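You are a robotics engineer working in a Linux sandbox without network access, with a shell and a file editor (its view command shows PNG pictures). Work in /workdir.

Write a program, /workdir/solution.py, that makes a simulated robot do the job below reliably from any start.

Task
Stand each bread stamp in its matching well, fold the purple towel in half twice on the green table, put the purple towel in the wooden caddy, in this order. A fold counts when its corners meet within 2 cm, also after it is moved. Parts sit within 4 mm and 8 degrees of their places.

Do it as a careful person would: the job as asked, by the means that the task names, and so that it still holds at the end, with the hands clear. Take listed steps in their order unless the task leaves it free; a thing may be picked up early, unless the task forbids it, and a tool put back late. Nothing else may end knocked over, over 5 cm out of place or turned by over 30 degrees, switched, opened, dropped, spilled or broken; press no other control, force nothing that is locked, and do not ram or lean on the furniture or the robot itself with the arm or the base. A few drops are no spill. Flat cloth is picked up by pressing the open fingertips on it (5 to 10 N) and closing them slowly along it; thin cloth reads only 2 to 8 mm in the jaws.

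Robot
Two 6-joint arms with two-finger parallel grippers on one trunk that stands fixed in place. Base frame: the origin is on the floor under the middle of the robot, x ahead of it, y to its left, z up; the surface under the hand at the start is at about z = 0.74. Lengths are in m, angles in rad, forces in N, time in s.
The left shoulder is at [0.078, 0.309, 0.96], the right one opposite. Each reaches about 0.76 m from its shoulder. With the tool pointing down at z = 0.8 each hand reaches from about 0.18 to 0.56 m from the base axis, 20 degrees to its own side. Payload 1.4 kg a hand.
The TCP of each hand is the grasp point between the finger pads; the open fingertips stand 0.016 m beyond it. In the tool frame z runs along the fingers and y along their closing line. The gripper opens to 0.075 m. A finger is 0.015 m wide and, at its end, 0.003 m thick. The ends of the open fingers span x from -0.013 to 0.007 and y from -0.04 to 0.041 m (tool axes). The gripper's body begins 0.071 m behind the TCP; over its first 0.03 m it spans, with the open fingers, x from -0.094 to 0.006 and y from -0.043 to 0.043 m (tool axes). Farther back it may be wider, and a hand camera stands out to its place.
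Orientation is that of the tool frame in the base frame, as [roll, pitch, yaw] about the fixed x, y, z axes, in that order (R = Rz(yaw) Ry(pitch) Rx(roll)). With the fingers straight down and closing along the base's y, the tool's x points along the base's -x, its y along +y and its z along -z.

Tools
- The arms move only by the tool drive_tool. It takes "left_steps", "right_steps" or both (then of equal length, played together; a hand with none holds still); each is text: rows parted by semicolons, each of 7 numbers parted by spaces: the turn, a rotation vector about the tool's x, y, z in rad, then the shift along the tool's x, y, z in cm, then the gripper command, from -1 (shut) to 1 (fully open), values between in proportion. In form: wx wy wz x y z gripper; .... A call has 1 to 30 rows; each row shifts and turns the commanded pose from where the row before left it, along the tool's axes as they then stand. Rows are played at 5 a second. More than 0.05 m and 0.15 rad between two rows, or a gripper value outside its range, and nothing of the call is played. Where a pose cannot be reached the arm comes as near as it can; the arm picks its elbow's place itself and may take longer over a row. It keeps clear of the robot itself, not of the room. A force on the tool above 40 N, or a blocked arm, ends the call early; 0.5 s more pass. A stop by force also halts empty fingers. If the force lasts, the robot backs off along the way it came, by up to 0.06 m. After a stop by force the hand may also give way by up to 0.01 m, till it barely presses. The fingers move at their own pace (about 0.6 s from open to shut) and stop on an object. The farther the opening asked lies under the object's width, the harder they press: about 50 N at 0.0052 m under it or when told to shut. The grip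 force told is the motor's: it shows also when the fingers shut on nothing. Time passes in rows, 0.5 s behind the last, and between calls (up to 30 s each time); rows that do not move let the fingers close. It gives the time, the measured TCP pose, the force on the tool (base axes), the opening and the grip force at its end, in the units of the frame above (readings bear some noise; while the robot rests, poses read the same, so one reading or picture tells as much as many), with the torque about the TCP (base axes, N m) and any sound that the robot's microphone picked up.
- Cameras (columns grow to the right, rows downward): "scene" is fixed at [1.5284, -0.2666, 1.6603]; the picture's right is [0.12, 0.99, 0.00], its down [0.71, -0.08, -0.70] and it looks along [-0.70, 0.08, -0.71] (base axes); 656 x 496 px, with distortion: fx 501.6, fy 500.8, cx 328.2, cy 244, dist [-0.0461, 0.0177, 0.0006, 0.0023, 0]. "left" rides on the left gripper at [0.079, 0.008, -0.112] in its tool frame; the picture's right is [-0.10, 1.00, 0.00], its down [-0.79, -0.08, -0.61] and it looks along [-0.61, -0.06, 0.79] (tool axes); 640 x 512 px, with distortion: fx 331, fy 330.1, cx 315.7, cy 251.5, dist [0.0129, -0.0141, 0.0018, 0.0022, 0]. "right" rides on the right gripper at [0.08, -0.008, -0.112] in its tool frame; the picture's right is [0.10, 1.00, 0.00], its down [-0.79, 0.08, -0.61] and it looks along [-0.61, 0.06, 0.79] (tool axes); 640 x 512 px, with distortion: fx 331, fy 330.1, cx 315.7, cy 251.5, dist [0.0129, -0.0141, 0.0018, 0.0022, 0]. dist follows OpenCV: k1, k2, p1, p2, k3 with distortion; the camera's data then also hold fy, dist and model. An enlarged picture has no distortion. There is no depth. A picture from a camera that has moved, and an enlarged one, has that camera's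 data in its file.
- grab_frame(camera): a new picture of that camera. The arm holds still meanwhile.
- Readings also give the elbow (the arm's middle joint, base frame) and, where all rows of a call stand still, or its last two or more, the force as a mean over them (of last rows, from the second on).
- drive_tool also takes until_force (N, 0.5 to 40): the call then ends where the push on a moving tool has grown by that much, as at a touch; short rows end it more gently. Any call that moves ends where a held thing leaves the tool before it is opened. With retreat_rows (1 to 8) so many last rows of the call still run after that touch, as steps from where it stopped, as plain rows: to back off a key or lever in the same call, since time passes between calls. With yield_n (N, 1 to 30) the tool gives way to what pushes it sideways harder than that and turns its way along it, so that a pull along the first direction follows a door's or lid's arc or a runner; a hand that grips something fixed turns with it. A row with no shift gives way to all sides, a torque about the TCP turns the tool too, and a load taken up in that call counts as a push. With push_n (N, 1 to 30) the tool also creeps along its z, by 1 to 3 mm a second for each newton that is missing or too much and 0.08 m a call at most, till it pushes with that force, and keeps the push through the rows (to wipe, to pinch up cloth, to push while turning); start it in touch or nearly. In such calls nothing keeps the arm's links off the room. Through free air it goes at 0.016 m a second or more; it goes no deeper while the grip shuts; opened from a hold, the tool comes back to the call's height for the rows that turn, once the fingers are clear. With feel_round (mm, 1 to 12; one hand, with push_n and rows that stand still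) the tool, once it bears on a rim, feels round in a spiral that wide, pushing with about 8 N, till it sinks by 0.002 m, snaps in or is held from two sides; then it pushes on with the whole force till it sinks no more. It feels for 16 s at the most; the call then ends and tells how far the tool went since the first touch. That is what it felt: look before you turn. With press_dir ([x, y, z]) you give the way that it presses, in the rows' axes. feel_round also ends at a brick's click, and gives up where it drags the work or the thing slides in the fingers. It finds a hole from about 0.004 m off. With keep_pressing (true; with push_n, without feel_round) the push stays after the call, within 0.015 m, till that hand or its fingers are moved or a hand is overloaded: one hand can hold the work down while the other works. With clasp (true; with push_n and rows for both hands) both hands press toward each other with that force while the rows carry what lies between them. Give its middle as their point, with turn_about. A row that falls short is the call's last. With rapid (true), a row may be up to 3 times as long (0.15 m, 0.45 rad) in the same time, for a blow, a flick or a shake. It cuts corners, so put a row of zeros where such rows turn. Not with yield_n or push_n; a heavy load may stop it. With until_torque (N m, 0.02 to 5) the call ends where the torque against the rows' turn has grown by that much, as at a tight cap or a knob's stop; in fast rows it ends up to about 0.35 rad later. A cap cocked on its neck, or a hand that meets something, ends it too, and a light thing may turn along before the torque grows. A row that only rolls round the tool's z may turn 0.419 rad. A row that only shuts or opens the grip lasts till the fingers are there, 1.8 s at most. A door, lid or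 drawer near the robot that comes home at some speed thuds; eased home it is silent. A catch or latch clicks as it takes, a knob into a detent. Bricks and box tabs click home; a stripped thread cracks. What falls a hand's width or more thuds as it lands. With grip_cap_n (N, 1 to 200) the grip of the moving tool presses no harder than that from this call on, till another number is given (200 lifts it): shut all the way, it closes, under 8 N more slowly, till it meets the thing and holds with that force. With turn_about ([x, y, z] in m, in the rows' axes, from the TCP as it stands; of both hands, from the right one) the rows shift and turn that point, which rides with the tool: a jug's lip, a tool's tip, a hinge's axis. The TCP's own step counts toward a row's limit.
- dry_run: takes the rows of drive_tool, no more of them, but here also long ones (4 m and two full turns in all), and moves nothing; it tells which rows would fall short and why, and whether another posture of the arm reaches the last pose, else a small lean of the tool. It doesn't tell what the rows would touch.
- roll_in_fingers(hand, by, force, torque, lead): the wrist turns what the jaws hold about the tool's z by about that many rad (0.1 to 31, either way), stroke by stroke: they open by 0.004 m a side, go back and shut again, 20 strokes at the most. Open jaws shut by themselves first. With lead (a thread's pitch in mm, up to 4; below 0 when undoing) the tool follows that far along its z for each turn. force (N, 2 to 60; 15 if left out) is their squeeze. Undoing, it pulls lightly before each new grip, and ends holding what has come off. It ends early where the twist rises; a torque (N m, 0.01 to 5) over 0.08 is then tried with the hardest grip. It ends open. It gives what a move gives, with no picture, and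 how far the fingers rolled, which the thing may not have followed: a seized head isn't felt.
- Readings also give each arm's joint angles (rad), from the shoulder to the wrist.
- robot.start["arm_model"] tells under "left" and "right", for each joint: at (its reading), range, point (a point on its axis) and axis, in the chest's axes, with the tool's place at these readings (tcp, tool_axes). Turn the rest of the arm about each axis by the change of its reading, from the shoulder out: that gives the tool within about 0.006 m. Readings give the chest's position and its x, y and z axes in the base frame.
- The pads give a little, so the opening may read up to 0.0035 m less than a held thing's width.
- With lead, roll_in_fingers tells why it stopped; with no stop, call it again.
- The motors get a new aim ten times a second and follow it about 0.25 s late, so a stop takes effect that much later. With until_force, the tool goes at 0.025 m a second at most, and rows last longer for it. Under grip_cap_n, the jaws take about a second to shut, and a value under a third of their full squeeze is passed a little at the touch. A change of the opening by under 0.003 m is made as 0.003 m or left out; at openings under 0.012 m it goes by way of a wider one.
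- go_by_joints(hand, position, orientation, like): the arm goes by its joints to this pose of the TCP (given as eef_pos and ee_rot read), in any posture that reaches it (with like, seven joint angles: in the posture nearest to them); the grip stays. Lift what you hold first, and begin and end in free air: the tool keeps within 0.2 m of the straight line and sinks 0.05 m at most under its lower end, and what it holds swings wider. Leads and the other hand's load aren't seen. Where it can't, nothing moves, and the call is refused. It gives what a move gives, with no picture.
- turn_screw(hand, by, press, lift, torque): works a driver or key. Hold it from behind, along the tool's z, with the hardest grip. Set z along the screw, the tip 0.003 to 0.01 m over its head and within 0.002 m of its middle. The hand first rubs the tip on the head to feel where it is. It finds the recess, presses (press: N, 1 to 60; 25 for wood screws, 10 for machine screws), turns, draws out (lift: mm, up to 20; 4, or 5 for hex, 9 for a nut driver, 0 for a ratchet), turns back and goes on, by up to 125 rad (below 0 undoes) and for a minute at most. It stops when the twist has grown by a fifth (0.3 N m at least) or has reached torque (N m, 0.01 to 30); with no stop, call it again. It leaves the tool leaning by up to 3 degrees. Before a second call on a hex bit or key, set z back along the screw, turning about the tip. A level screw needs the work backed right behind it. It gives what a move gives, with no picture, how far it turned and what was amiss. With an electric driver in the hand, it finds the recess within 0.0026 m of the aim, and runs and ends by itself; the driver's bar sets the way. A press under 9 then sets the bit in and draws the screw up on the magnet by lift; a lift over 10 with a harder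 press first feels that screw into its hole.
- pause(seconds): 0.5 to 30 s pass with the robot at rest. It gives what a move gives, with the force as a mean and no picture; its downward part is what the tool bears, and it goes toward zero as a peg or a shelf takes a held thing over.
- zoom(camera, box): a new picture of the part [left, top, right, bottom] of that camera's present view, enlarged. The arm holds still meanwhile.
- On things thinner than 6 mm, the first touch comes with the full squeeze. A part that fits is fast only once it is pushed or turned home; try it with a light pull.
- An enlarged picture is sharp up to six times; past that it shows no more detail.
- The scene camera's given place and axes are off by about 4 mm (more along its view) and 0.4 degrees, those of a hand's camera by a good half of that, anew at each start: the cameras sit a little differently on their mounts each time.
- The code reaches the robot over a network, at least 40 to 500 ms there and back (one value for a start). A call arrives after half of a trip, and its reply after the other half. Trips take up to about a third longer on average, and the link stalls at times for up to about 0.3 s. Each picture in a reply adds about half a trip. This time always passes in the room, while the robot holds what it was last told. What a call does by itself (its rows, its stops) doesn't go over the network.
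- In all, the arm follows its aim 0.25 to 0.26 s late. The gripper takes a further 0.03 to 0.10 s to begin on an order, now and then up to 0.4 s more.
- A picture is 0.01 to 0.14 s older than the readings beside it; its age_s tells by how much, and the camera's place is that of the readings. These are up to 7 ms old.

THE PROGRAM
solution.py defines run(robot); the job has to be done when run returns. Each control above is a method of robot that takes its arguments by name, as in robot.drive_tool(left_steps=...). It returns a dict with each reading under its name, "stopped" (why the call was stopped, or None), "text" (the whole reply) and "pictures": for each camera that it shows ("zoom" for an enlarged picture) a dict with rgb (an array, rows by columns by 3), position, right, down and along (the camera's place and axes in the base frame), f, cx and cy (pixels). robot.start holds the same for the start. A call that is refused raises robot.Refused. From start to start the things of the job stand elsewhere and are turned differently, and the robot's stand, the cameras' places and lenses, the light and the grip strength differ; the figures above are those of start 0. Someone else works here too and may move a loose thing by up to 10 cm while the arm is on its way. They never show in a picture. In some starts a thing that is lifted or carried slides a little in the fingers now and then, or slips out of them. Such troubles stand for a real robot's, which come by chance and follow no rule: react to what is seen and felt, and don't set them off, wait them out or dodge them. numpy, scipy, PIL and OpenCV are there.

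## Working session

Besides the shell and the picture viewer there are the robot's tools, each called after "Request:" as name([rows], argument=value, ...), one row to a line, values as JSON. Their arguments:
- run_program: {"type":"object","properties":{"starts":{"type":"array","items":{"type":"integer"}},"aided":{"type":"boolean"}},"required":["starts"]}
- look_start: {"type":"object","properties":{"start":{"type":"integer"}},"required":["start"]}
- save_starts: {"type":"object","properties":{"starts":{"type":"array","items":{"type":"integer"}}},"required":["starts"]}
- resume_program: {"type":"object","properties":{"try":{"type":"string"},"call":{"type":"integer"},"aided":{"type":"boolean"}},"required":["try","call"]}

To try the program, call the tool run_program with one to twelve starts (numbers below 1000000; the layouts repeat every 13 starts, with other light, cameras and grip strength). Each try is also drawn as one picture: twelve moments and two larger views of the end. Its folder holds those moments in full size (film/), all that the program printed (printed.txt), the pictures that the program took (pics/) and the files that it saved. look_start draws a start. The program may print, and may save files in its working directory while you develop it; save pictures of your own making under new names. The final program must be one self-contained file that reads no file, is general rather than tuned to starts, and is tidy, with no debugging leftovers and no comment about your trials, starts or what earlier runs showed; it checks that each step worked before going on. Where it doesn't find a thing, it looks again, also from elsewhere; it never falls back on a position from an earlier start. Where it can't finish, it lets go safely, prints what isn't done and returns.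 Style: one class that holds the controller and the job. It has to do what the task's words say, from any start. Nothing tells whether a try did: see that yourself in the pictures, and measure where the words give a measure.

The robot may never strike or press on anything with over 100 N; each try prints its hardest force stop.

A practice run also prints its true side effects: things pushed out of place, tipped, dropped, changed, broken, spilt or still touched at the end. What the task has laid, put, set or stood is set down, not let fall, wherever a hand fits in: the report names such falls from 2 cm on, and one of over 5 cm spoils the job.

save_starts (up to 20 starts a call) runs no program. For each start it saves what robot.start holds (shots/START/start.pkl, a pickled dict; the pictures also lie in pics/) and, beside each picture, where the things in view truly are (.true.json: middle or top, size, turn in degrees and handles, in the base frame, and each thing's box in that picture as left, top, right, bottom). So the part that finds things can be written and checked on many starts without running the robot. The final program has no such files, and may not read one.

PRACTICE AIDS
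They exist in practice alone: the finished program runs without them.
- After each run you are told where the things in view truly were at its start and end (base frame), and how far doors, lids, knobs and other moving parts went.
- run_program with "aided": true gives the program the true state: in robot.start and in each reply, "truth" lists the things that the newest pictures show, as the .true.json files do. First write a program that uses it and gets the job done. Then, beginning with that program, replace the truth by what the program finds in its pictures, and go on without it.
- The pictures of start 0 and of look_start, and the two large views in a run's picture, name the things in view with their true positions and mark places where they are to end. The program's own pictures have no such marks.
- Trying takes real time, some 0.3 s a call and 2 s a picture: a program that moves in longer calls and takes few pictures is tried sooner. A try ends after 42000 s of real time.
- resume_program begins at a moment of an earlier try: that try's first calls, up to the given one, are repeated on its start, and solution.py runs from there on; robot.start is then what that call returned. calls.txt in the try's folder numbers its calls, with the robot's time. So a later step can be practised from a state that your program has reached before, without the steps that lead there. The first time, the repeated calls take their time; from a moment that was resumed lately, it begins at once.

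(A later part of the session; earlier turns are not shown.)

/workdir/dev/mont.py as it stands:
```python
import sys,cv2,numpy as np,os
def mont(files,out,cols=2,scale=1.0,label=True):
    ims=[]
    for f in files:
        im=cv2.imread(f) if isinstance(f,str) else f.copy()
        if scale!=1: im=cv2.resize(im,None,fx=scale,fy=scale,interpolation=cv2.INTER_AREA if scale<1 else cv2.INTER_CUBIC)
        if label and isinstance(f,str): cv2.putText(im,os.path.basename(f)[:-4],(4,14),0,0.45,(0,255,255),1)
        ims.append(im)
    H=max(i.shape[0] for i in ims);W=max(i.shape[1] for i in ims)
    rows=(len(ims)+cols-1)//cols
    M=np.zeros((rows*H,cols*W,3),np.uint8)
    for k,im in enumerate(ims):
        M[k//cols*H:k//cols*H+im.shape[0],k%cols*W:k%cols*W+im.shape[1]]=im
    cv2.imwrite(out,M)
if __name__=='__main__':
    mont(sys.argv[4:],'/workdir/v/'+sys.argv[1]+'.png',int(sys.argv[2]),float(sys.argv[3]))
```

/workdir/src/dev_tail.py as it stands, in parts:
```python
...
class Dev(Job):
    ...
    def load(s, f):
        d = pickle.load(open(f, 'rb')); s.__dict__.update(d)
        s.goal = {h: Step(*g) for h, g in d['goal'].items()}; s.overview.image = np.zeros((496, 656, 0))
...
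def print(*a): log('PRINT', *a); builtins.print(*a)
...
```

```bash
cd /workdir; cat src/a_stamps.py src/a_clear.py src/c_a_stamps.py
```

```text
# ---------------------------------------------------------------- finding the stamps

def axes_along(way):
    """The least turn that takes z to this direction."""
    normal = np.cross(Z, way)
    return turn(normal / (np.linalg.norm(normal) + 1e-12) * np.arccos(np.clip(way[2], -1, 1)))


def lowest_point(kind, ways):
    """How far above its origin a stamp ends downward, for these directions from its head to its handle."""
    radius, along = stamp_profile(kind).T
    return (along * ways[..., 2:] - radius * np.hypot(ways[..., :1], ways[..., 1:2])).min(-1)


def resting_way(kind, angle):
    """The direction from head to handle of a stamp that lies flat."""
    return unit(level(angle) - (HEAD_RADIUS[kind] - 0.0124) / 0.06 * Z)


def stamp_likeness(views, kind, origins, ways):
    """How well the views' colours suit a stamp at each of these origins and directions."""
    r, total = HEAD_RADIUS[kind], 0
    band = np.array([[0.022, r * np.sin(angle), r * np.cos(angle)] for angle in np.linspace(-1, 1, 5)])
    wood = np.array([[0.031, 0, 0.6 * r], [0.045, 0, 0], [0.06, 0, 0], [0.075, 0.008, 0], [0.075, -0.008, 0], [0.087, 0, 0]])
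    beside = np.array([[0.055, 0.017, 0], [0.055, -0.017, 0], [0.08, 0.018, 0], [0.08, -0.018, 0], [0.102, 0, 0],
                       [0.02, r + 0.005, 0], [0.02, -r - 0.005, 0]])
    for view in views:
        side = unit(np.cross(ways, view.t - origins))
        frames = np.stack([ways, side, np.cross(side, ways)], 1)
        banded, wooden, clear = (project(view, origins[:, None] + points @ frames) for points in (band, wood, beside))
        banded = (chance_at(view, kind, banded).mean(1) - 0.5 * chance_at(view, kind, np.hstack([wooden[:, 1:], clear])).mean(1)).clip(0)
        wooden = (chance_at(view, WOOD, wooden) + 0.5 * chance_at(view, YELLOW, wooden) - 0.3 * chance_at(view, BOARD, wooden)).clip(0, 1)
        total += (0.1 + banded) * wooden.mean(1) ** 2 * (1.3 - chance_at(view, WOOD, clear).mean(1))
    return total


def stamp_guesses(views, kind, others, allowed):
    """Likely poses of a stamp: its band is put on streaks of its colour, and its handle every way that it can rest."""
    ways = [Z] + [resting_way(kind, angle) for angle in np.arange(0, 6.2, 0.2)]
    ways = np.array(ways + [turn(tilt * level(angle)) @ Z for tilt in (0.35, 1.3, 1.9) for angle in np.arange(0, 6.2, 0.4 / np.sin(tilt))])
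    origins, guesses = [], []
    for view in views:
        streak = (cv2.blur(view.chance[kind], (3, 3)) - cv2.blur(view.chance[kind], (17, 17)))[::2, ::2]
        pixels = 2.0 * np.argwhere(streak > 0.12)[np.argsort(-streak[streak > 0.12]), ::-1]
        pixels = pixels[allowed(on_level(view, pixels, TABLE_Z + 0.025))]
        _, colour, owner = cast(view, pixels, others)
        pixels = pixels[(colour != kind) & ~np.isin(owner, [i for i, body in enumerate(others) if not len(body.boxes)])][:300]
        sight = unit(rays(view, pixels))[:, None]
        front = 0.022 * ways + HEAD_RADIUS[kind] * unit(np.cross(ways, np.cross(ways, sight)))
        for floor in TABLE_Z + np.array([0, 0.01]):
            depth = (floor - lowest_point(kind, ways) + front[..., 2] - view.t[2]) / sight[..., 2]
            origins.append((view.t + depth[..., None] * sight - front).reshape(-1, 3))
    origins = np.vstack(origins)
    ways = np.tile(ways, (len(origins) // len(ways), 1))
    scores = stamp_likeness(views, kind, origins, ways) * allowed(origins + 0.06 * ways) * np.where(ways[:, 2] == 1, 1.2, 1)
    while len(guesses) < 6 and scores.max(initial=0) > 0.3 * max([score for score, _ in guesses], default=0.05):
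        origin, way = origins[scores.argmax()], ways[scores.argmax()]
        guesses.append((scores.max(), stamp_body(kind, axes_along(way), origin)))
        scores *= (np.linalg.norm(origins - origin, axis=1) > 0.012) | (ways @ way < 0.95)
    return [stamp for _, stamp in guesses]


def align_stamp(views, stamp, others, reaches, shift=0.004, spin=0.1):
    """Moves a stamp to where the views show it, as far as is likely for these spreads of its shift and its turn."""
    axes, middle = stamp.R, placed(stamp, 0.05 * Z)

    def put(values):
        stamp.R = turn(values[3:]) @ axes
        stamp.t = middle + values[:3] - 0.05 * stamp.R[:, 2]

    return align(views, stamp, put, np.zeros(6), np.r_[shift * np.ones(3), spin * np.ones(3)], reaches, others)


def let_rest(views, stamp, others):
    """Makes a stamp that nearly stands or lies flat do so exactly, on what is under it."""
    middle, way = placed(stamp, 0.05 * Z), stamp.R[:, 2]
    floor = TABLE_Z + max([body.boxes[0, 5] for body in others if len(body.boxes) and covers(body, stamp.t + 0.02 * way)], default=0)
    for wanted in (Z, resting_way(stamp.kind, heading(way))):
        if wanted @ way > 0.993 and abs(stamp.t[2] + lowest_point(stamp.kind, way) - floor) < 0.007:
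            stamp.R, stamp.t = axes_along(wanted), flat(middle - 0.05 * wanted) + (floor - TABLE_Z - lowest_point(stamp.kind, wanted)) * Z
            align_stamp(views, stamp, others, (5, 2), [0.005, 0.005, 1e-6], [1e-5, 1e-5, 0.1])


def score_stamp(views, stamp, others, reaches):
    """Fits a stamp to the views; returns how well its outline and its colours then suit them."""
    share = align_stamp(views, stamp, others, reaches).share
    return share * stamp_likeness(views, stamp.kind, stamp.t[None], stamp.R[None, :, 2])[0]


def find_stamp(views, kind, others, allowed):
    """The stamp of this kind that suits the views best, with its score."""
    guesses = stamp_guesses(views, kind, others, allowed)
    for stamp in guesses:
        stamp.score = score_stamp(views, stamp, others, (6, 4, 2))
    return max(guesses, key=lambda stamp: stamp.score, default=Record(score=0))


# ---------------------------------------------------------------- keeping clear

def hand_points(opening):
    """Points on the fingers, the gripper's body and the camera, in the tool's frame."""
    points = []
    for z, back, thickness in FINGER_SECTIONS:
        for x, y in product(np.linspace(back, 0.008, int((0.008 - back) / 0.013) + 2), opening / 2 + np.array([0, thickness])):
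            points += [(x, y, z), (x, -y, z)]
    points += product(np.linspace(-0.094, 0.006, 8), np.linspace(-0.043, 0.043, 6), [-0.071])
    points += product((-0.094, 0.006), np.linspace(-0.043, 0.043, 6), [-0.087])
    points += product(np.linspace(-0.015, 0.07, 8), (-0.008, 0.008), [-0.117])
    points += [(x, y, z) for x, z in ((0.073, -0.12), (0.092, -0.107), (0.103, -0.124)) for y in (-0.02, -0.007, 0.007, 0.02)]
    return np.array(points)


def stamp_points(stamp):
    """Points on a stamp's surface."""
    rings = [[radius * level(angle) + along * Z for angle in np.arange(12) * np.pi / 6] for radius, along in stamp_profile(stamp.kind)]
    return placed(stamp, np.vstack([rings[i] for i in (1, 3, 6, 8, 10)]))


def gaps(points, bodies):
    """Roughly how far points stay from the table and from these bodies, up to 2 cm."""
    gap = np.minimum(points[..., 2] - TABLE_Z, 0.02)
    for body in bodies:
        near = points[..., 2] < body.t[2] + (0.05 if len(body.boxes) else 0.115)
        local = (points[near] - body.t) @ body.R
        if len(body.boxes):
            found = np.maximum(body.boxes[:, :3] - local[:, None], local[:, None] - body.boxes[:, 3:6]).max(2).min(1)
        else:
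            radius, along = stamp_profile(body.kind)[1:-1].T
            found = np.maximum(np.hypot(*local.T[:2]) - np.interp(local[:, 2], along, radius), abs(local[:, 2] - 0.046) - 0.046)
        gap[near] = np.minimum(gap[near], found)
    return gap


def hand_gaps(positions, axes, opening, bodies):
    """How far the hand stays from everything at each pose; its fingertips may come down to what a thing lies on."""
    points = hand_points(opening)
    return gaps(positions[:, None] + points @ axes.transpose(0, 2, 1) + 0.01 * (points[:, 2:] > -0.015) * Z, bodies).min(1)


def backing(axes):
    """The way along which the open fingers leave a stamp, and come to it."""
    return unit(Z - axes[..., 2])

    # ---- planning the moves of the stamps

    def bodies(self, without=None):
        return [self.caddy, self.board] + [stamp for kind, stamp in self.stamps.items() if kind != without]

    def well(self, kind):
        return placed(self.caddy, WELLS[kind])

    def in_well(self, stamp):
        miss = stamp.t - self.well(stamp.kind)
        return np.hypot(*miss[:2]) < 0.008 and abs(miss[2]) < 0.008 and stamp.R[2, 2] > 0.985

    def pose_costs(self, positions, axes, opening, bodies):
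        """How tight, in reach and in space, these poses of the left hand are, along with the ways to and from them."""
        shifts = 0 * Z, 0.03 * Z, 0.03 * backing(axes), HOVER * backing(axes)
        room, gap = np.min([self.room(LEFT, positions + shift, axes) for shift in shifts], 0), np.full(len(axes), 0.02)
        for shift in shifts:
            open_ = (room > 0.03) & (gap > 0.003)
            gap[open_] = np.minimum(gap[open_], hand_gaps((positions + shift)[open_], axes[open_], opening, bodies))
        return np.where((room > 0.03) & (gap > 0.003), 4 * (0.25 - room).clip(0) + 150 * (0.011 - gap).clip(0), np.inf)

    def grasps(self, stamp):
        """The ways to take a stamp, cheapest first: of each sort, tilt and side the best. A firm one suits to stand it up."""
        way, stands = stamp.R[:, 2], stamp.R[2, 2] > 0.7
        angles = np.array(list(product(np.radians(np.arange(-35, 65, 3)), np.arange(36) * np.pi / 18)))
        level_axes = np.array([tool_axes(heading(way) + azimuth, tilt) for tilt, azimuth in angles])
        sorts = [(0, 0.066, 0, 0, 0.048, True)]  # cost, place along the stamp and along the fingers, roll about the stamp, opening, firm
        if not stands:
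            wide = min(FULL_OPENING, 2 * HEAD_RADIUS[stamp.kind] + 0.02)
            sorts += [(0.3, 0.052, 0, 0, 0.048, True), (0.3, 0.066, 0, 0, 0.07, False), (1, 0.018, 0, 0, wide, False)]
            sorts += [(cost, along, 0.007, roll, wide, False) for cost, along in ((2, 0.018), (4, 0.011)) for roll in (0, 0.4, -0.4)]
        floor, found = stamp.t[2] + lowest_point(stamp.kind, way), []
        for cost, along, depth, roll, opening, firm in sorts:
            axes = (axes_along(way) if stands else turn(roll * way)) @ level_axes
            positions, skew = placed(stamp, along * Z) - axes @ [-0.003 + 0.7 * depth, 0, depth], abs(np.arcsin(axes[:, :, 1] @ way))
            lowest = floor + 0.002 - 0.016 * axes[:, 2, 2] + abs(axes[:, 2, :2]) @ [0.008, opening / 2]
            positions[:, 2] = np.maximum(positions[:, 2], lowest)
            some = np.flatnonzero(skew < (0.01 if firm else 0.9 if along > 0.03 else 0.4))
            slant = np.arccos(-axes[some, :, 2] @ way) if firm and not stands else angles[some, 0]
            costs = cost + 2 * skew[some] + 0.8 * abs(slant - 0.35) + self.pose_costs(positions[some], axes[some], opening, self.bodies())
            groups = angles[some, 0] + 10 * (not stands) * (np.cos(angles[some, 1]) > 0)
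            for group in set(groups[costs < np.inf]):
                best = np.where(groups == group, costs, np.inf).argmin()
                found.append(Record(cost=costs[best], step=Step(positions[some[best]], axes[some[best]], opening), firm=firm, along=along))
        return sorted(found, key=lambda grasp: grasp.cost)

    def placings(self, stamp, step, goals, upright):
        """The cheapest ways to set a stamp, held as by this step, on one of the goals: standing, or else lying."""
        way = stamp.R[:, 2]
        wanted = Z if upright else resting_way(stamp.kind, heading(way))
        spins = np.array([turn(angle * Z) for angle in np.arange(-18, 18) * np.pi / 18] * len(goals))
        turns, goals = spins @ axes_along(wanted) @ axes_along(way).T, np.repeat(goals, 36, 0)
        origins = goals - 0.046 * turns @ way * [1, 1, 0] - lowest_point(stamp.kind, wanted) * Z
        positions, axes = origins + turns @ (step.position - stamp.t), turns @ step.axes
        costs = self.pose_costs(positions, axes, step.opening, self.bodies(stamp.kind))
        costs += 0.15 * abs(self.joints(LEFT, positions, axes) - self.joints(LEFT, *step[:2])).max(1)
        if not upright:  # lying across the way from the shoulder, and not far from it, a stamp is easily stood up
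            out = goals - flat(shoulder(LEFT))
            costs += 10 * abs(np.linalg.norm(out, axis=1) - 0.42) + abs((unit(out) * (turns @ way)).sum(1))
        return [Record(cost=costs[i], step=Step(positions[i], axes[i], 0.0), goal=goals[i], stamp=stamp_body(stamp.kind, turns[i] @ stamp.R, origins[i]))
                for i in np.argsort(costs)[:6] if costs[i] < np.inf]

    def free_spots(self, kind):
        """Places on the table, left of the caddy, with room for a stamp and the hand."""
        spots = table_grid(self.table_corner + [0.22, TABLE_LENGTH - 0.25, 0], (0.15, 0.18), 0.03, 0).reshape(-1, 3)
        rings = spots[:, None] + np.array([reach * level(angle) + height * Z for reach in (0, 0.025, 0.05) for angle in range(6) for height in (0.008, 0.02)])
        spots = spots[gaps(rings, self.bodies(kind)).min(1) > 0.006]
        return spots[np.argsort(abs(np.linalg.norm(spots - flat(shoulder(LEFT)), axis=1) - 0.42))[:12]]

    def standing_move(self, stamp, goals):
        """The cheapest move that stands a stamp on one of the goals, or None."""
        best = None
        for grasp in self.grasps(stamp):
            if grasp.firm and (best is None or grasp.cost < best.cost):
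                for placing in self.placings(stamp, grasp.step, goals, True)[:1]:
                    if best is None or grasp.cost + placing.cost < best.cost:
                        best = Record(cost=grasp.cost + placing.cost, stamp=stamp, grasp=grasp, goals=placing.goal[None], upright=True)
        return best

    def fetching_move(self, stamp, spots):
        """The move that lays a stamp where it can best be stood up, or None."""
        choices = [(grasp.cost + placing.cost, grasp, placing) for grasp in self.grasps(stamp)[:8]
                   for placing in self.placings(stamp, grasp.step, spots, False)[:1]]
        for cost, grasp, placing in sorted(choices, key=lambda choice: choice[0]):
            return Record(cost=cost, stamp=stamp, grasp=grasp, goals=spots, upright=False)
        return None

    def move_for(self, stamp, stage):
        """A stamp's move into its well (stage 0), to stand on the table (1) or to lie within easy reach (2)."""
        goals = self.free_spots(stamp.kind) if stage else self.well(stamp.kind)[None]
        move = len(goals) and (self.fetching_move if stage == 2 else self.standing_move)(stamp, goals)
        if move:
            move.stage = stage
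            move.cost += 2 * stage - 0.15 * stamp.kind
        return move

    def next_move(self, stamps):
        """The best move among these stamps; the far wells come first, as nearer stamps would hide them."""
        moves = []
        for stage in range(3):
            if min([move.cost for move in moves], default=np.inf) > 2 * stage:
                moves += filter(None, [self.move_for(stamp, stage) for stamp in stamps if stage < 2 or stamp.R[2, 2] <= 0.7])
        if not moves:
            raise Trouble("there is no way to take the " + " or the ".join(STAMP_NAMES[stamp.kind] for stamp in stamps) + " stamp")
        return min(moves, key=lambda move: move.cost)
```

```bash
cd /workdir; cat src/c_b_stamps.py; ls runs | tail -12; cat runs/083_start0/log.txt | cut -c1-400 | head -40; cat runs/083_start0/calls.txt | cut -c1-600 | tail -12
```

```text
    # ---- handling the stamps

    def follow_caddy(self, scene):
        """Finds the caddy anew if a view from the scene camera no longer shows it at its place."""
        moved = Record(**vars(self.caddy))
        fit = align_flat([scene], moved, others=self.seated())
        self.note(caddy_share=fit.share, moved=moved.t - self.caddy.t)
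        if fit.share < 0.45:
            self.find_caddy()
        elif np.linalg.norm(moved.t - self.caddy.t) > 0.002:
            self.caddy = moved

    def in_its_well(self, kind):
        return stamp_body(kind, np.eye(3), self.well(kind))

    def seated(self):
        return [stamp for stamp in self.stamps.values() if self.in_well(stamp)]

    def survey(self):
        """Finds the caddy, the board and every stamp, looking from more sides while one is missing."""
        middle, seated = placed(self.caddy, np.array([0.04, 0.17, 0.03])), [stamp.kind for stamp in self.seated()]
        views = [self.scene_view(middle, 0.78)]
        self.follow_caddy(views[0])
        self.stamps, self.board = {}, board_body(*find_rectangle(views[0], (BOARD, WHITE, WOOD), (0.16, 0.04), TABLE_Z + 0.01, [self.caddy]))
        align_flat(views, self.board, others=[self.caddy])

        def on_table(points):
            return (points[:, 0] > self.table_corner[0] - 0.02) & (abs(points - middle) < [0.38, 0.4, 1]).all(1)

        def beside_caddy(points):
            return on_table(points) & ~covers(self.caddy, points)

        for point, swerve, allowed in ((self.board.t - 0.04 * Y, 1.2, beside_caddy), (self.well(WHITE), 1.2, on_table), (middle, -0.6, on_table)):
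            views.append(self.look_at(LEFT, flat(point) + 0.03 * Z, 0.36, 0.4, swerve=swerve))
            self.fix_view(views[-1], [self.in_its_well(kind) for kind in seated])
            for kind in (RED, BLUE, GREEN, WHITE, YELLOW):
                if kind not in self.stamps:
                    at_home = self.in_its_well(kind)
                    score = score_stamp(views, at_home, self.bodies(), (3, 2)) + 0.1 * (kind in seated)
                    stamp = find_stamp(views, kind, self.bodies(), allowed)
                    self.note(kind=kind, score=stamp.score, seated=score, off=at_home.t - self.well(kind))
                    if score > max(0.12, 0.5 * stamp.score) and self.in_well(at_home):
                        self.stamps[kind] = self.in_its_well(kind)
                    elif stamp.score > 0.3:
                        let_rest(views, stamp, self.bodies())
                        self.stamps[kind] = stamp
            if len(self.stamps) == len(WELLS):
                break

    def fix_view(self, view, others=()):
        """Corrects the camera of a hand's picture by the caddy; returns whether that is seen well enough."""
        axes, origin = view.R, view.t
        fit = align_camera(view, self.caddy, 12, (0.015, 0.003), others)
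        self.note(caddy=fit.share, count=fit.count, values=fit.values)
        if fit.share < 0.5 or fit.count < 100:
            view.R, view.t = axes, origin
        return view.t is not origin

    def go(self, *steps, pace=0.035):
        """Leads the left hand through steps that nothing should stop."""
        stop = self.drive({LEFT: steps}, pace)
        if stop:
            raise Trouble(f"the left hand was stopped: {stop}")

    def settle(self, step, back, within):
        """Brings the tool to a step from a little way back, till it truly rests there.

        The soft joints stop short by their friction, but alike each time that they come the same way.
        """
        for tries in range(4):
            self.go(step._replace(position=step.position + back, rows=2), step, pace=0.015)
            (position, axes), goal = self.pose(LEFT), self.goal[LEFT]
            miss = (position - goal.position) * [1, 1, 0.4]
            if tries == 3 or np.linalg.norm(miss) + 0.05 * np.linalg.norm(turn_between(axes, goal.axes)) < within:
                return
            self.trim[LEFT] = self.trim[LEFT] + (0.9 - 0.15 * tries) * (self.joints(LEFT, *goal[:2]) - self.joints(LEFT, position, axes)).clip(-0.04, 0.04)

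    def raised(self, step, rise):
        """The step moved up, and toward the shoulder as far as the arm's reach asks for."""
        inward = unit(flat(shoulder(LEFT)) - flat(step.position))
        positions = step.position + rise * (Z + np.arange(0, 2, 0.1)[:, None] * inward)
        return step._replace(position=positions[(self.room(LEFT, positions, step.axes) > 0.02).argmax()])

    def travel(self, end):
        """Leads the left hand, with the stamp that it may hold, to a step by the lowest way that keeps clear."""
        self.trim[LEFT], start = np.zeros(6), self.goal[LEFT]
        end = end._replace(opening=start.opening if end.opening is None else end.opening, push=0.0)
        bodies, routes = self.bodies(self.held and self.held.kind), []
        for top in min(start.position[2], end.position[2]) + np.arange(0.01, 0.2, 0.02):
            up, down = (self.raised(step, max(0, top - step.position[2])) for step in (start, end))
            corners = [start, up, *self.sweep(LEFT, up, down), end]
            poses = [between(*pair, part) for pair in zip(corners, corners[1:]) for part in np.linspace(0, 1, 7)[1:]]
            positions, axes = np.array([pose.position for pose in poses]), np.array([pose.axes for pose in poses])
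            gap = hand_gaps(positions, axes, end.opening if self.held is None else self.width(LEFT), bodies)
            if self.held:
                gap = np.minimum(gap, gaps(positions[:, None] + stamp_points(self.held) @ axes.transpose(0, 2, 1), bodies).min(1))
            away = np.minimum(*(np.linalg.norm(positions - step.position, axis=1) for step in (start, end)))
            lack = (np.minimum(0.014, 0.3 * away) - gap).max() + 10 * max(0, -self.room(LEFT, positions, axes).min())
            routes.append((max(lack, 0) + 0.001 * top, corners))
            if lack <= 0:
                break
        self.note(routes=len(routes), lack=lack)
        self.go(*min(routes, key=lambda route: route[0])[1][1:], pace=0.028 if self.held else 0.035)

    def see_held(self, view):
        """Notes how the stamp sits in the hand, from a picture; returns it as it hangs in the room."""
        pose, others, fits = self.pose(LEFT), self.bodies(self.held.kind), []
        for swing, slide in product((0, 0.2, -0.2, 0.45, -0.45), (0, 0.008, -0.008, 0.017)):
            stamp = carried(self.held, HAND, (pose[0], pose[1] @ turn(swing * Y)))
            stamp.t = stamp.t - slide * stamp.R[:, 2]
            fit = align_stamp([view], stamp, others, (10, 5, 3, 2), 0.002, 0.1)
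            fits.append((fit.share * (fit.count > 25) - 0.1 * abs(swing) - 3 * abs(slide), stamp))
            if fits[0][0] > 0.4:
                break
        share, stamp = max(fits, key=lambda fit: fit[0])
        self.note(held=share, first=fits[0][0], count=fit.count)
        if share < 0.2 or self.width(LEFT) < 0.012:
            raise Trouble(f"the {STAMP_NAMES[stamp.kind]} stamp is not seen in the hand")
        self.held = carried(stamp, pose, HAND)
        return stamp

    def take(self, stamp, grasp):
        """Looks at a stamp from close by, grips it where it is now and lifts it."""
        step, others = grasp.step, self.bodies(stamp.kind)
        self.travel(step._replace(position=step.position + HOVER * backing(step.axes)))
        view, seen = self.hand_view(LEFT), stamp_body(stamp.kind, stamp.R, stamp.t)
        seen.t = seen.t + view.R[:, :2] @ best_shift(view, seen, 20, others)[0] / view.K[0, 0] * np.linalg.norm(seen.t - view.t)
        fit = align_stamp([view], seen, others, (6, 4, 2), 0.002, [0.01, 0.01, 0.05])
        self.note(seen=fit.share, count=fit.count, shift=seen.t - stamp.t, way=seen.R[:, 2])
        if fit.share < 0.35 or seen.R[:, 2] @ stamp.R[:, 2] < 0.97:
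            raise Trouble(f"the {STAMP_NAMES[stamp.kind]} stamp is not where it was")
        self.stamps[stamp.kind] = seen
        spin = turn(np.cross(stamp.R[:, 2], seen.R[:, 2]))
        position, axes = seen.t + spin @ (step.position - stamp.t), spin @ step.axes
        self.settle(Step(position + 0.012 * backing(axes), axes), 0.03 * backing(axes), 0.003)
        self.go(Step(position - 0.002 * Z))
        self.held = carried(seen, self.pose(LEFT), HAND)
        self.held.t[1] -= placed(self.held, grasp.along * Z)[1]
        self.go(Step(opening=0.0), Step(rows=1))
        if self.width(LEFT) < 0.012:
            self.held = None
            raise Trouble(f"the fingers missed the {STAMP_NAMES[stamp.kind]} stamp")
        self.trim[LEFT] = np.zeros(6)
        self.go(self.raised(self.goal[LEFT], 0.035), pace=0.018)

    def put(self, goals, upright, opening):
        """Carries the stamp over one of the goals, aims it there by the hand's picture and sets it down."""
        stamp = self.see_held(self.hand_view(LEFT)) if upright else carried(self.held, HAND, self.pose(LEFT))
        placings = self.placings(stamp, Step(*self.pose(LEFT), opening), goals, upright)
        if not placings:
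            raise Trouble(f"the {STAMP_NAMES[stamp.kind]} stamp sits badly in the hand")
        step, goal, into_well = placings[0].step, placings[0].goal, covers(self.caddy, placings[0].goal)
        rise = 0.023 if into_well else 0.008
        self.travel(self.raised(step, rise + 0.012))
        for _ in range(5):
            position, axes = self.pose(LEFT)
            if upright:
                view, up = self.hand_view(LEFT), Z
                stamp = self.see_held(view)
                if into_well:
                    goal, up = self.see_well(view, stamp)
                spin = turn(np.cross(stamp.R[:, 2], up))
                step = Step(goal + spin @ (position - stamp.t), spin @ axes)
                self.note(fix=step.position + rise * Z - position, spin=turn_between(axes, step.axes))
            self.settle(step._replace(position=step.position + rise * Z), 0.02 * Z, 0.0013 if into_well else 0.004)
            if np.linalg.norm(turn_between(axes, step.axes)) < 0.12:
                self.go(Step(step.position + 0.004 * Z), Step(step.position - 0.004 * Z), pace=0.008)
                self.note(over=self.pose(LEFT)[0] - step.position)
                if self.pose(LEFT)[0][2] < step.position[2] + 0.007:
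                    return self.release(opening)
                self.go(self.raised(step, rise + 0.015))
        raise Trouble(f"the {STAMP_NAMES[stamp.kind]} stamp does not go down at its place")

    def see_well(self, view, stamp):
        """The bottom of a stamp's well and the way up from it, as seen from the hand that holds the stamp."""
        fixed = Record(**vars(view))
        if not self.fix_view(fixed, [stamp, *self.bodies(stamp.kind)[1:]]):
            raise Trouble("the caddy is not where it was")
        caddy = carried(self.caddy, (fixed.t, fixed.R), (view.t, view.R))
        return placed(caddy, WELLS[stamp.kind]), caddy.R[:, 2]

    def release(self, opening):
        """Lets go of the stamp, backs off and checks that it stays as it was set."""
        stamp, (position, axes) = carried(self.held, HAND, self.pose(LEFT)), self.goal[LEFT][:2]
        kind, into_well = stamp.kind, np.linalg.norm(stamp.t - self.well(stamp.kind)) < 0.015
        self.stamps[kind], self.held = self.in_its_well(kind) if into_well else stamp, None
        self.go(Step(opening=opening), Step(position + 0.03 * backing(axes)), Step(position + HOVER * backing(axes)), pace=0.018)
        view, stamp, others = self.hand_view(LEFT), Record(**vars(self.stamps[kind])), self.bodies(kind)
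        if into_well:
            self.fix_view(view, self.bodies()[1:])
        fit = align_stamp([view], stamp, others, (10, 5, 3, 2), 0.002, 0.05)
        self.note(left=fit.share, count=fit.count, values=fit.values, well=stamp.t - self.well(kind))
        if fit.share < 0.35 or into_well and not self.in_well(stamp):
            raise Trouble(f"the {STAMP_NAMES[kind]} stamp did not stay as it was set")
        if not into_well:
            let_rest([view], stamp, others)
            self.stamps[kind] = stamp

    def clear_left_hand(self):
        """Sets down what the left hand may still hold, opens it and lifts it clear."""
        for upright in (True, False):
            if self.held and self.width(LEFT) > 0.012:
                with suppress(Trouble):
                    self.put(self.free_spots(self.held.kind), upright, 0.06)
        if self.held and self.width(LEFT) > 0.012:
            height = stamp_points(carried(self.held, HAND, self.pose(LEFT)))[:, 2].min() - TABLE_Z
            with suppress(Trouble):
                self.drive({LEFT: [Step(self.goal[LEFT].position - height * Z)]}, until_force=8)
        self.held, self.trim[LEFT], step = None, np.zeros(6), self.goal[LEFT]
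        steps = [Step(opening=max(0.048, step.opening))]
        if step.position[2] < TABLE_Z + 0.12:
            step = self.raised(step._replace(position=step.position - 0.025 * step.axes[:, 2], opening=None, push=0.0), 0.025)
            steps += [step, self.raised(step, max(0, TABLE_Z + 0.19 - step.position[2]))]
        with suppress(Trouble):
            self.drive({LEFT: steps}, 0.025)

    def stand_stamps(self):
        """Brings every stamp into its well, and looks at all of them again after a mishap and at the end."""
        for _ in range(4):
            try:
                self.survey()
                if len(self.seated()) == len(WELLS):
                    return self.park(LEFT)
                for _ in range(12):
                    waiting = [stamp for stamp in self.stamps.values() if not self.in_well(stamp)]
                    if waiting:
                        move = self.next_move(waiting)
                        self.take(move.stamp, move.grasp)
                        self.put(move.goals, move.upright, move.grasp.step.opening)
            except Trouble as trouble:
                print(f"Looking again: {trouble}.")
            self.clear_left_hand()
        raise Trouble("not every stamp stands in its well")
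073_start10
073_start5
074_start5
075_start5
076_start0
077_start0
078_start0
079_start0
080_start0
081_start0
082_start0
083_start0
TOWEL seen #1 at [ 0.297 -0.314  0.741] loop,closed,up [-3 15  6] [-3  9  3] [-5  0  2] max 16 top 0.762 open 0.28
  note #1 size [0.2542 0.1719]
  note #1 az 1.5584 tilt -0.0 room 0.8231 angle -2.5973 shift [ 0.0683  0.0055 -0.    ]
TOWEL seen #5 at [ 0.442 -0.076  0.741] loop,closed,up [-3 14  6] [-3  8  3] [-4 -1  2] max 15 top 0.762 open 0.28
  note #5 size [0.2307 0.1791] miss [-0.0159 -0.0008  0.    ] ang -0.088
  note #5 axes [ 0.3756 -0.1029 -0.9211]
  note #7 edge [ 0.4409 -0.0744  0.74  ] edge2 [ 0.4358 -0.074   0.74  ]
  note #8 misses [[-0.0018  0.0002  0.    ]]
  note #9 lag -0.0026 z 0.7448
  note #10 lag -0.0016 z 0.745
  note #11 lag -0.0011 z 0.7453
  TEXT 13 left hand out of reach, approached as far as the arm can: row 1 (row 1: the arm can't take that pose from this posture; short by 0.0 m and 0.07 rad)
  note #14 planned [[ 0.421  -0.1211  0.74  ]] got [[ 0.4271 -0.1223  0.7492]] w [0.0032]
TOWEL pinched #15 at [ 0.448 -0.074  0.741] loop,closed,up [21 43 17] [22 30  8] [ 7 38  3] max 50 top 0.771 open 0.27
    widths 0.0032 0.0746
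TOWEL up #17 at [ 0.441 -0.044  0.742] loop,closed,up [ 0 20 42] [ 1  4 33] [-13  14  32] max 46 top 0.798 open 0.25
    widths 0.0032 0.0746
TOWEL in #19 at [0.491 0.053 0.742] loop,closed,up [-6 15 41] [-6  0 34] [-16   9  31] max 44 top 0.796 open 0.24
    widths 0.0032 0.0746
TOWEL let go #22 at [0.499 0.086 0.741] loop,closed,up [-4 14 19] [ 0  9 12] [-3  9 29] max 30 top 0.77 open 0.27
    widths 0.0748 0.0746
  note #23 size [0.1769 0.2377] miss [-0.007  -0.0919  0.    ] ang 0.353
TOWEL state #23 at [0.499 0.086 0.741] loop,closed,up [-4 14 19] [ 0  9 12] [-3  9 29] max 30 top 0.77 open 0.27
  note #23 az -1.6416 tilt -0.0 room 0.1043 angle 1.2635 shift [-0.0163  0.0759 -0.    ]
  note #27 size [0.1637 0.2528] miss [-0.0097 -0.0306  0.    ] ang 1.3516
TOWEL state #27 at [0.436 0.117 0.751] loop,closed,up [-46  12  24] [-34   5  15] [-39   1  30] max 54 top 0.783 open 0.25
  note #27 az -0.7416 tilt -0.0 room 0.1776 angle 0.215 shift [ 0.0097  0.0306 -0.    ]
  note #31 size [0.1589 0.2511] miss [-0.0063 -0.0257  0.    ] ang 1.3528
TOWEL state #31 at [0.433 0.119 0.749] loop,closed,up [-43   8  24] [-32   3  12] [-37   1  28] max 50 top 0.782 open 0.24
  note #31 az -0.7416 tilt -0.0 room 0.1783 angle 0.2137 shift [ 0.0063  0.0257 -0.    ]
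real 767.5063843727112
77 175.2 s zoom
78 181.0 s drive_tool
79 185.6 s drive_tool
80 189.3 s drive_tool
81 189.6 s zoom
82 194.6 s drive_tool
83 197.3 s drive_tool
84 201.3 s drive_tool
85 201.6 s zoom
86 206.3 s drive_tool
87 209.1 s drive_tool
88 213.1 s drive_tool
```

```bash
cd /workdir; for r in 076 077 079 080 081 082; do echo == $r; cat runs/${r}_start0/log.txt | cut -c1-200; done; ls runs/082_start0/pics
```

```text
== 076
TOWEL seen #1 [[0.29, -0.086, 0.741], [0.282, -0.092, 0.743], [0.298, -0.551, 0.743], [0.297, -0.544, 0.741]] d01,02,03,12,13,23 [ 10. 465. 458. 459. 452.   7.] top 0.757 open 0.53
  note #1 ends [[ 0.3607 -0.0952  0.74  ]
 [ 0.3607 -0.5532  0.74  ]] sides [[ 0.4355 -0.3242  0.74  ]
 [ 0.2775 -0.3242  0.74  ]] mid [ 0.3565 -0.3242  0.74  ]
  note #3 misses [[-0.0015  0.0002  0.    ]]
  note #4 lag 0.0216 z 0.742
  note #5 planned [[ 0.355 -0.324  0.74 ]] got [[ 0.3572 -0.3248  0.742 ]] w [0.004]
TOWEL hang #8 [[0.228, -0.331, 0.777], [0.218, -0.295, 0.801], [0.233, -0.336, 0.794], [0.261, -0.327, 0.776]] d01,02,03,12,13,23 [44. 18. 33. 44. 59. 34.] top 1.007 open 0.07
    widths 0.075 0.0038
TOWEL half #11 [[0.257, -0.266, 0.651], [0.255, -0.274, 0.666], [0.265, -0.275, 0.674], [0.256, -0.237, 0.651]] d01,02,03,12,13,23 [17. 26. 29. 13. 40. 45.] top 0.812 open 0.16
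    widths 0.075 0.0038
TOWEL laid #13 [[0.32, -0.268, 0.741], [0.331, -0.274, 0.744], [0.347, -0.275, 0.741], [0.323, -0.241, 0.741]] d01,02,03,12,13,23 [13. 28. 27. 16. 34. 42.] top 0.786 open 0.26
    widths 0.075 0.0038
TOWEL end #16 [[0.32, -0.268, 0.741], [0.331, -0.274, 0.744], [0.347, -0.275, 0.741], [0.323, -0.241, 0.741]] d01,02,03,12,13,23 [13. 28. 27. 16. 34. 42.] top 0.767 open 0.28
    widths 0.075 0.075
real 648.9650557041168
== 077
TOWEL seen #1 [[0.29, -0.086, 0.741], [0.282, -0.092, 0.743], [0.298, -0.551, 0.743], [0.297, -0.544, 0.741]] d01,02,03,12,13,23 [ 10. 465. 458. 459. 452.   7.] top 0.757 open 0.53
TOWEL seen #5 [[0.299, -0.218, 0.741], [0.291, -0.224, 0.743], [0.312, -0.641, 0.694], [0.313, -0.638, 0.694]] d01,02,03,12,13,23 [ 10. 426. 423. 420. 417.   3.] top 0.757 open 0.49
  note #8 misses [[0.0021 0.0013 0.    ]]
  note #9 lag 0.0018 z 0.7396
  note #10 lag -0.0012 z 0.7397
  note #11 lag -0.0008 z 0.7402
  note #12 planned [[ 0.3669 -0.2646  0.74  ]] got [[ 0.3677 -0.2651  0.74  ]] w [0.005]
  note #12 seen_corner [ 0.2931 -0.2269  0.74  ] corner [ 0.2928 -0.2247  0.74  ] bite [ 0.3677 -0.2651  0.74  ] near [ 0.3035 -0.6022  0.74  ] end [ 0.3784 -0.6555  0.74  ] over 0.0546
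TOWEL laid #14 [[0.33, -0.62, 0.75], [0.321, -0.621, 0.752], [0.308, -0.638, 0.678], [0.31, -0.633, 0.678]] d01,02,03,12,13,23 [ 9. 77. 76. 77. 76.  5.] top 0.78 open 0.21
    widths 0.075 0.0048
TOWEL seen #17 [[0.321, -0.659, 0.686], [0.314, -0.651, 0.682], [0.307, -0.639, 0.676], [0.308, -0.636, 0.677]] d01,02,03,12,13,23 [11. 26. 28. 15. 17.  3.] top 0.762 open 0.21
TOWEL end #21 [[0.312, -0.317, 0.747], [0.306, -0.317, 0.744], [0.297, -0.319, 0.743], [0.297, -0.314, 0.741]] d01,02,03,12,13,23 [ 7. 16. 16.  9. 10.  5.] top 0.762 open 0.28
    widths 0.075 0.0746
real 334.50554490089417
== 079
TOWEL seen #1 [[0.561, -0.243, 0.747], [0.563, -0.248, 0.744], [0.569, -0.256, 0.743], [0.564, -0.258, 0.741]] d01,02,03,12,13,23 [ 6. 16. 16. 10. 10.  6.] top 0.762 open 0.28
  note #1 size [0.1719 0.2588]
  note #1 az 0.4584 tilt -0.0 room 0.6043 angle -0.4051 shift [ 0.041   0.0662 -0.    ]
TOWEL seen #5 [[0.579, -0.231, 0.747], [0.579, -0.237, 0.744], [0.582, -0.246, 0.743], [0.576, -0.247, 0.741]] d01,02,03,12,13,23 [ 7. 16. 17. 10. 11.  6.] top 0.761 open 0.28
  note #5 size [0.172 0.259] miss [-0.0075 -0.007   0.    ] ang 1.5708
  note #5 axes [ 0.5227  0.     -0.8525]
  note #7 edge [ 0.4673 -0.0852  0.74  ] edge2 [ 0.4673 -0.0892  0.74  ]
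  note #8 misses [[-0.0023 -0.0027  0.    ]]
  note #9 lag -0.0032 z 0.745
  note #10 lag -0.0017 z 0.7457
  note #11 lag 0.0015 z 0.7457
  TEXT 13 left hand out of reach, approached as far as the arm can: row 1 (row 1: the arm can't take that pose from this posture; short by 0.0 m and 0.157 rad)
  note #15 planned [[ 0.465  -0.1439  0.74  ]] got [[ 0.4836 -0.1497  0.7634]] w [0.003]
TOWEL wall #17 [[0.529, -0.154, 0.747], [0.53, -0.162, 0.744], [0.534, -0.18, 0.743], [0.529, -0.179, 0.741]] d01,02,03,12,13,23 [ 9. 27. 26. 18. 17.  5.] top 0.799 open 0.22
    widths 0.003 0.0746
TOWEL in #19 [[0.561, -0.051, 0.749], [0.562, -0.06, 0.744], [0.565, -0.077, 0.743], [0.56, -0.077, 0.741]] d01,02,03,12,13,23 [10. 27. 27. 17. 17.  5.] top 0.789 open 0.23
    widths 0.003 0.0746
TOWEL end #22 [[0.566, -0.051, 0.748], [0.566, -0.06, 0.744], [0.569, -0.077, 0.743], [0.564, -0.077, 0.741]] d01,02,03,12,13,23 [10. 27. 27. 17. 17.  5.] top 0.771 open 0.28
    widths 0.075 0.0746
real 391.1750807762146
== 080
TOWEL seen #1 [[0.312, -0.317, 0.747], [0.306, -0.317, 0.744], [0.297, -0.319, 0.743], [0.297, -0.314, 0.741]] d01,02,03,12,13,23 [ 7. 16. 16.  9. 10.  5.] top 0.762 open 0.28
  note #1 size [0.2537 0.1719]
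  note #1 az 0.2584 tilt -0.0 room 0.7774 angle -0.0725 shift [ 0.0537  0.0206 -0.    ]
TOWEL seen #5 [[0.355, -0.299, 0.747], [0.349, -0.298, 0.744], [0.34, -0.3, 0.743], [0.34, -0.295, 0.741]] d01,02,03,12,13,23 [ 7. 16. 17.  9. 10.  5.] top 0.762 open 0.28
  note #5 size [0.2539 0.1714] miss [-0.006  -0.0055  0.    ] ang 1.5909
  note #5 axes [ 0.4793  0.0097 -0.8776]
  note #7 edge [ 0.4209 -0.0816  0.74  ] edge2 [ 0.4209 -0.0848  0.74  ]
  note #8 misses [[-0.0023 -0.0009  0.    ]]
  note #9 lag -0.0051 z 0.7449
  note #10 lag -0.005 z 0.7455
  note #11 lag 0.0009 z 0.7454
  note #12 planned [[ 0.4197 -0.1376  0.74  ]] got [[ 0.4247 -0.1312  0.7461]] w [0.0066]
TOWEL up #14 [[0.338, -0.183, 0.747], [0.342, -0.197, 0.744], [0.333, -0.198, 0.743], [0.334, -0.193, 0.741]] d01,02,03,12,13,23 [15. 16. 12.  9.  9.  5.] top 0.881 open 0.2
    widths 0.006 0.0746
TOWEL in #16 [[0.351, -0.058, 0.774], [0.357, -0.067, 0.754], [0.347, -0.075, 0.744], [0.348, -0.072, 0.743]] d01,02,03,12,13,23 [23. 35. 34. 16. 15.  3.] top 0.811 open 0.24
    widths 0.0062 0.0746
TOWEL let go #19 [[0.351, -0.058, 0.773], [0.357, -0.066, 0.752], [0.347, -0.075, 0.743], [0.348, -0.071, 0.742]] d01,02,03,12,13,23 [23. 35. 34. 16. 14.  4.] top 0.784 open 0.26
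    widths 0.075 0.0746
  note #19 az -1.4416 tilt -0.0 room 0.4925 angle 1.75 shift [-0.0099  0.0041  0.    ]
TOWEL end #23 [[0.544, -0.044, 0.792], [0.56, -0.044, 0.784], [0.566, -0.055, 0.793], [0.559, -0.058, 0.792]] d01,02,03,12,13,23 [18. 25. 21. 15. 16.  8.] top 0.793 open 0.26
    widths 0.075 0.0746
real 287.11216592788696
== 081
  note #1 size [0.1734 0.2567] miss [ 0.0075 -0.0229  0.    ] ang 1.1688
  note #1 az -0.9416 tilt -0.0 room 0.1008 angle 0.4263 shift [-0.009   0.0275 -0.    ]
TOWEL end #5 [[0.575, -0.012, 0.755], [0.588, -0.004, 0.752], [0.6, -0.016, 0.751], [0.595, -0.02, 0.75]] d01,02,03,12,13,23 [16. 26. 22. 17. 18.  6.] top 0.769 open 0.27
    widths 0.075 0.0746
  note #6 size [0.1674 0.2507] miss [0.0017 0.0033 0.    ] ang 1.5442
  note #6 az -0.5416 tilt -0.0 room 0.2603 angle 0.0133 shift [-0.002 -0.004 -0.   ]
TOWEL end #10 [[0.575, -0.012, 0.755], [0.588, -0.004, 0.752], [0.6, -0.016, 0.751], [0.595, -0.02, 0.75]] d01,02,03,12,13,23 [16. 26. 22. 17. 18.  6.] top 0.769 open 0.27
    widths 0.075 0.0746
real 491.92488193511963
== 082
TOWEL seen #1 at [ 0.297 -0.314  0.741] loop,closed,up [-3 15  6] [-3  9  3] [-5  0  2] max 16 top 0.762 open 0.28
  note #1 size [0.2537 0.1725]
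  note #1 az -0.0416 tilt -0.0 room 0.7688 angle 0.5471 shift [ 0.0633  0.0005 -0.    ]
TOWEL seen #5 at [ 0.414 -0.342  0.741] loop,closed,up [-3 15  6] [-2  9  3] [-5  1  2] max 17 top 0.762 open 0.28
  note #5 size [0.2637 0.1697] miss [-0.0091  0.0017  0.    ] ang -0.01
  note #5 axes [ 0.3824 -0.0733 -0.9211]
  note #7 edge [ 0.4296 -0.0741  0.74  ] edge2 [ 0.458  -0.0793  0.74  ]
  note #8 misses [[-0.0023  0.0002  0.    ]]
  note #9 lag -0.0031 z 0.7437
  note #10 lag -0.0021 z 0.7441
  note #11 lag -0.0016 z 0.7443
  note #12 planned [[ 0.4455 -0.1322  0.74  ]] got [[ 0.4484 -0.1318  0.7452]] w [0.004]
TOWEL pinched #13 at [ 0.412 -0.338  0.741] loop,closed,up [-1 15  6] [-3  9  3] [-4  0  2] max 16 top 0.777 open 0.26
    widths 0.004 0.0746
TOWEL up #15 at [ 0.408 -0.258  0.741] loop,closed,up [-2 16  6] [-3  9  3] [-4  0  2] max 17 top 0.824 open 0.25
    widths 0.004 0.0746
TOWEL in #17 at [ 0.406 -0.12   0.741] loop,closed,up [ 8 21  5] [ 8 14  3] [0 1 2] max 23 top 0.793 open 0.25
    widths 0.004 0.0746
TOWEL let go #20 at [ 0.405 -0.12   0.741] loop,closed,up [ 5 21  6] [ 7 15  3] [-1  2  2] max 22 top 0.779 open 0.26
    widths 0.0748 0.0746
  note #21 size [0.1944 0.237 ] miss [-0.0415 -0.0674  0.    ] ang 0.3311
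TOWEL state #21 at [ 0.405 -0.12   0.741] loop,closed,up [ 5 21  6] [ 7 15  3] [-1  2  2] max 22 top 0.779 open 0.26
  note #21 az -1.2416 tilt -0.0 room 0.4148 angle 1.2865 shift [ 0.0179  0.0509 -0.    ]
  note #25 size [0.1751 0.2467] miss [-0.0021  0.0054  0.    ] ang 1.5597
TOWEL state #25 at [ 0.59  -0.019  0.75 ] loop,closed,up [ 3 26  6] [ 4 20  2] [2 4 1] max 27 top 0.77 open 0.27
real 618.6890320777893
077_zoom.json
077_zoom.png
082_zoom.json
082_zoom.png
085_left.json
085_left.png
092_zoom.json
092_zoom.png
094_zoom.json
094_zoom.png
096_zoom.json
096_zoom.png
100_zoom.json
100_zoom.png
101_zoom.json
101_zoom.png
106_zoom.json
106_zoom.png
```

```bash
cd /workdir; python dev/mont.py a 3 0.8 runs/082_start0/pics/{082_zoom,092_zoom,094_zoom,096_zoom,100_zoom,106_zoom}.png; python - <<'E'
import pickle,glob
f=sorted(glob.glob('/workdir/runs/082_start0/*.view'))[-1]
d=pickle.load(open(f,'rb'))
print(d['truth']['purple towel']); print(d['truth']['wooden caddy'])
E
cat runs/082_start0/printed.txt | tail -30 | cut -c1-400; ls runs/082_start0
```

```text
{'name': 'purple towel', 'centre': [0.478, 0.066, 0.752], 'corners': [[0.367, 0.143, 0.763], [0.372, -0.017, 0.763], [0.59, -0.019, 0.75], [0.603, 0.14, 0.749]], 'top_z': 0.77, 'own_corners': [[0.586, 0.007, 0.756], [0.585, 0.001, 0.752], [0.588, -0.015, 0.751], [0.59, -0.019, 0.75]], 'lies_open': 0.27}
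{'name': 'wooden caddy', 'centre': [0.476, 0.097, 0.755], 'size': [0.28, 0.29, 0.03], 'yaw': 89.0, 'tilt': 0, 'foot_top_z': [0.74, 0.77]}
001_scene.view
001_state.pkl
002_state.pkl
003_state.pkl
004_state.pkl
005_scene.view
005_state.pkl
006_state.pkl
007_left.view
008_state.pkl
009_state.pkl
010_state.pkl
011_state.pkl
012_state.pkl
013_scene.view
014_state.pkl
015_scene.view
016_state.pkl
017_scene.view
018_state.pkl
019_state.pkl
020_scene.view
020_state.pkl
021_scene.view
022_state.pkl
023_state.pkl
024_state.pkl
025_scene.view
calls.txt
film
film.png
log.txt
pics
printed.txt
solution.py
```

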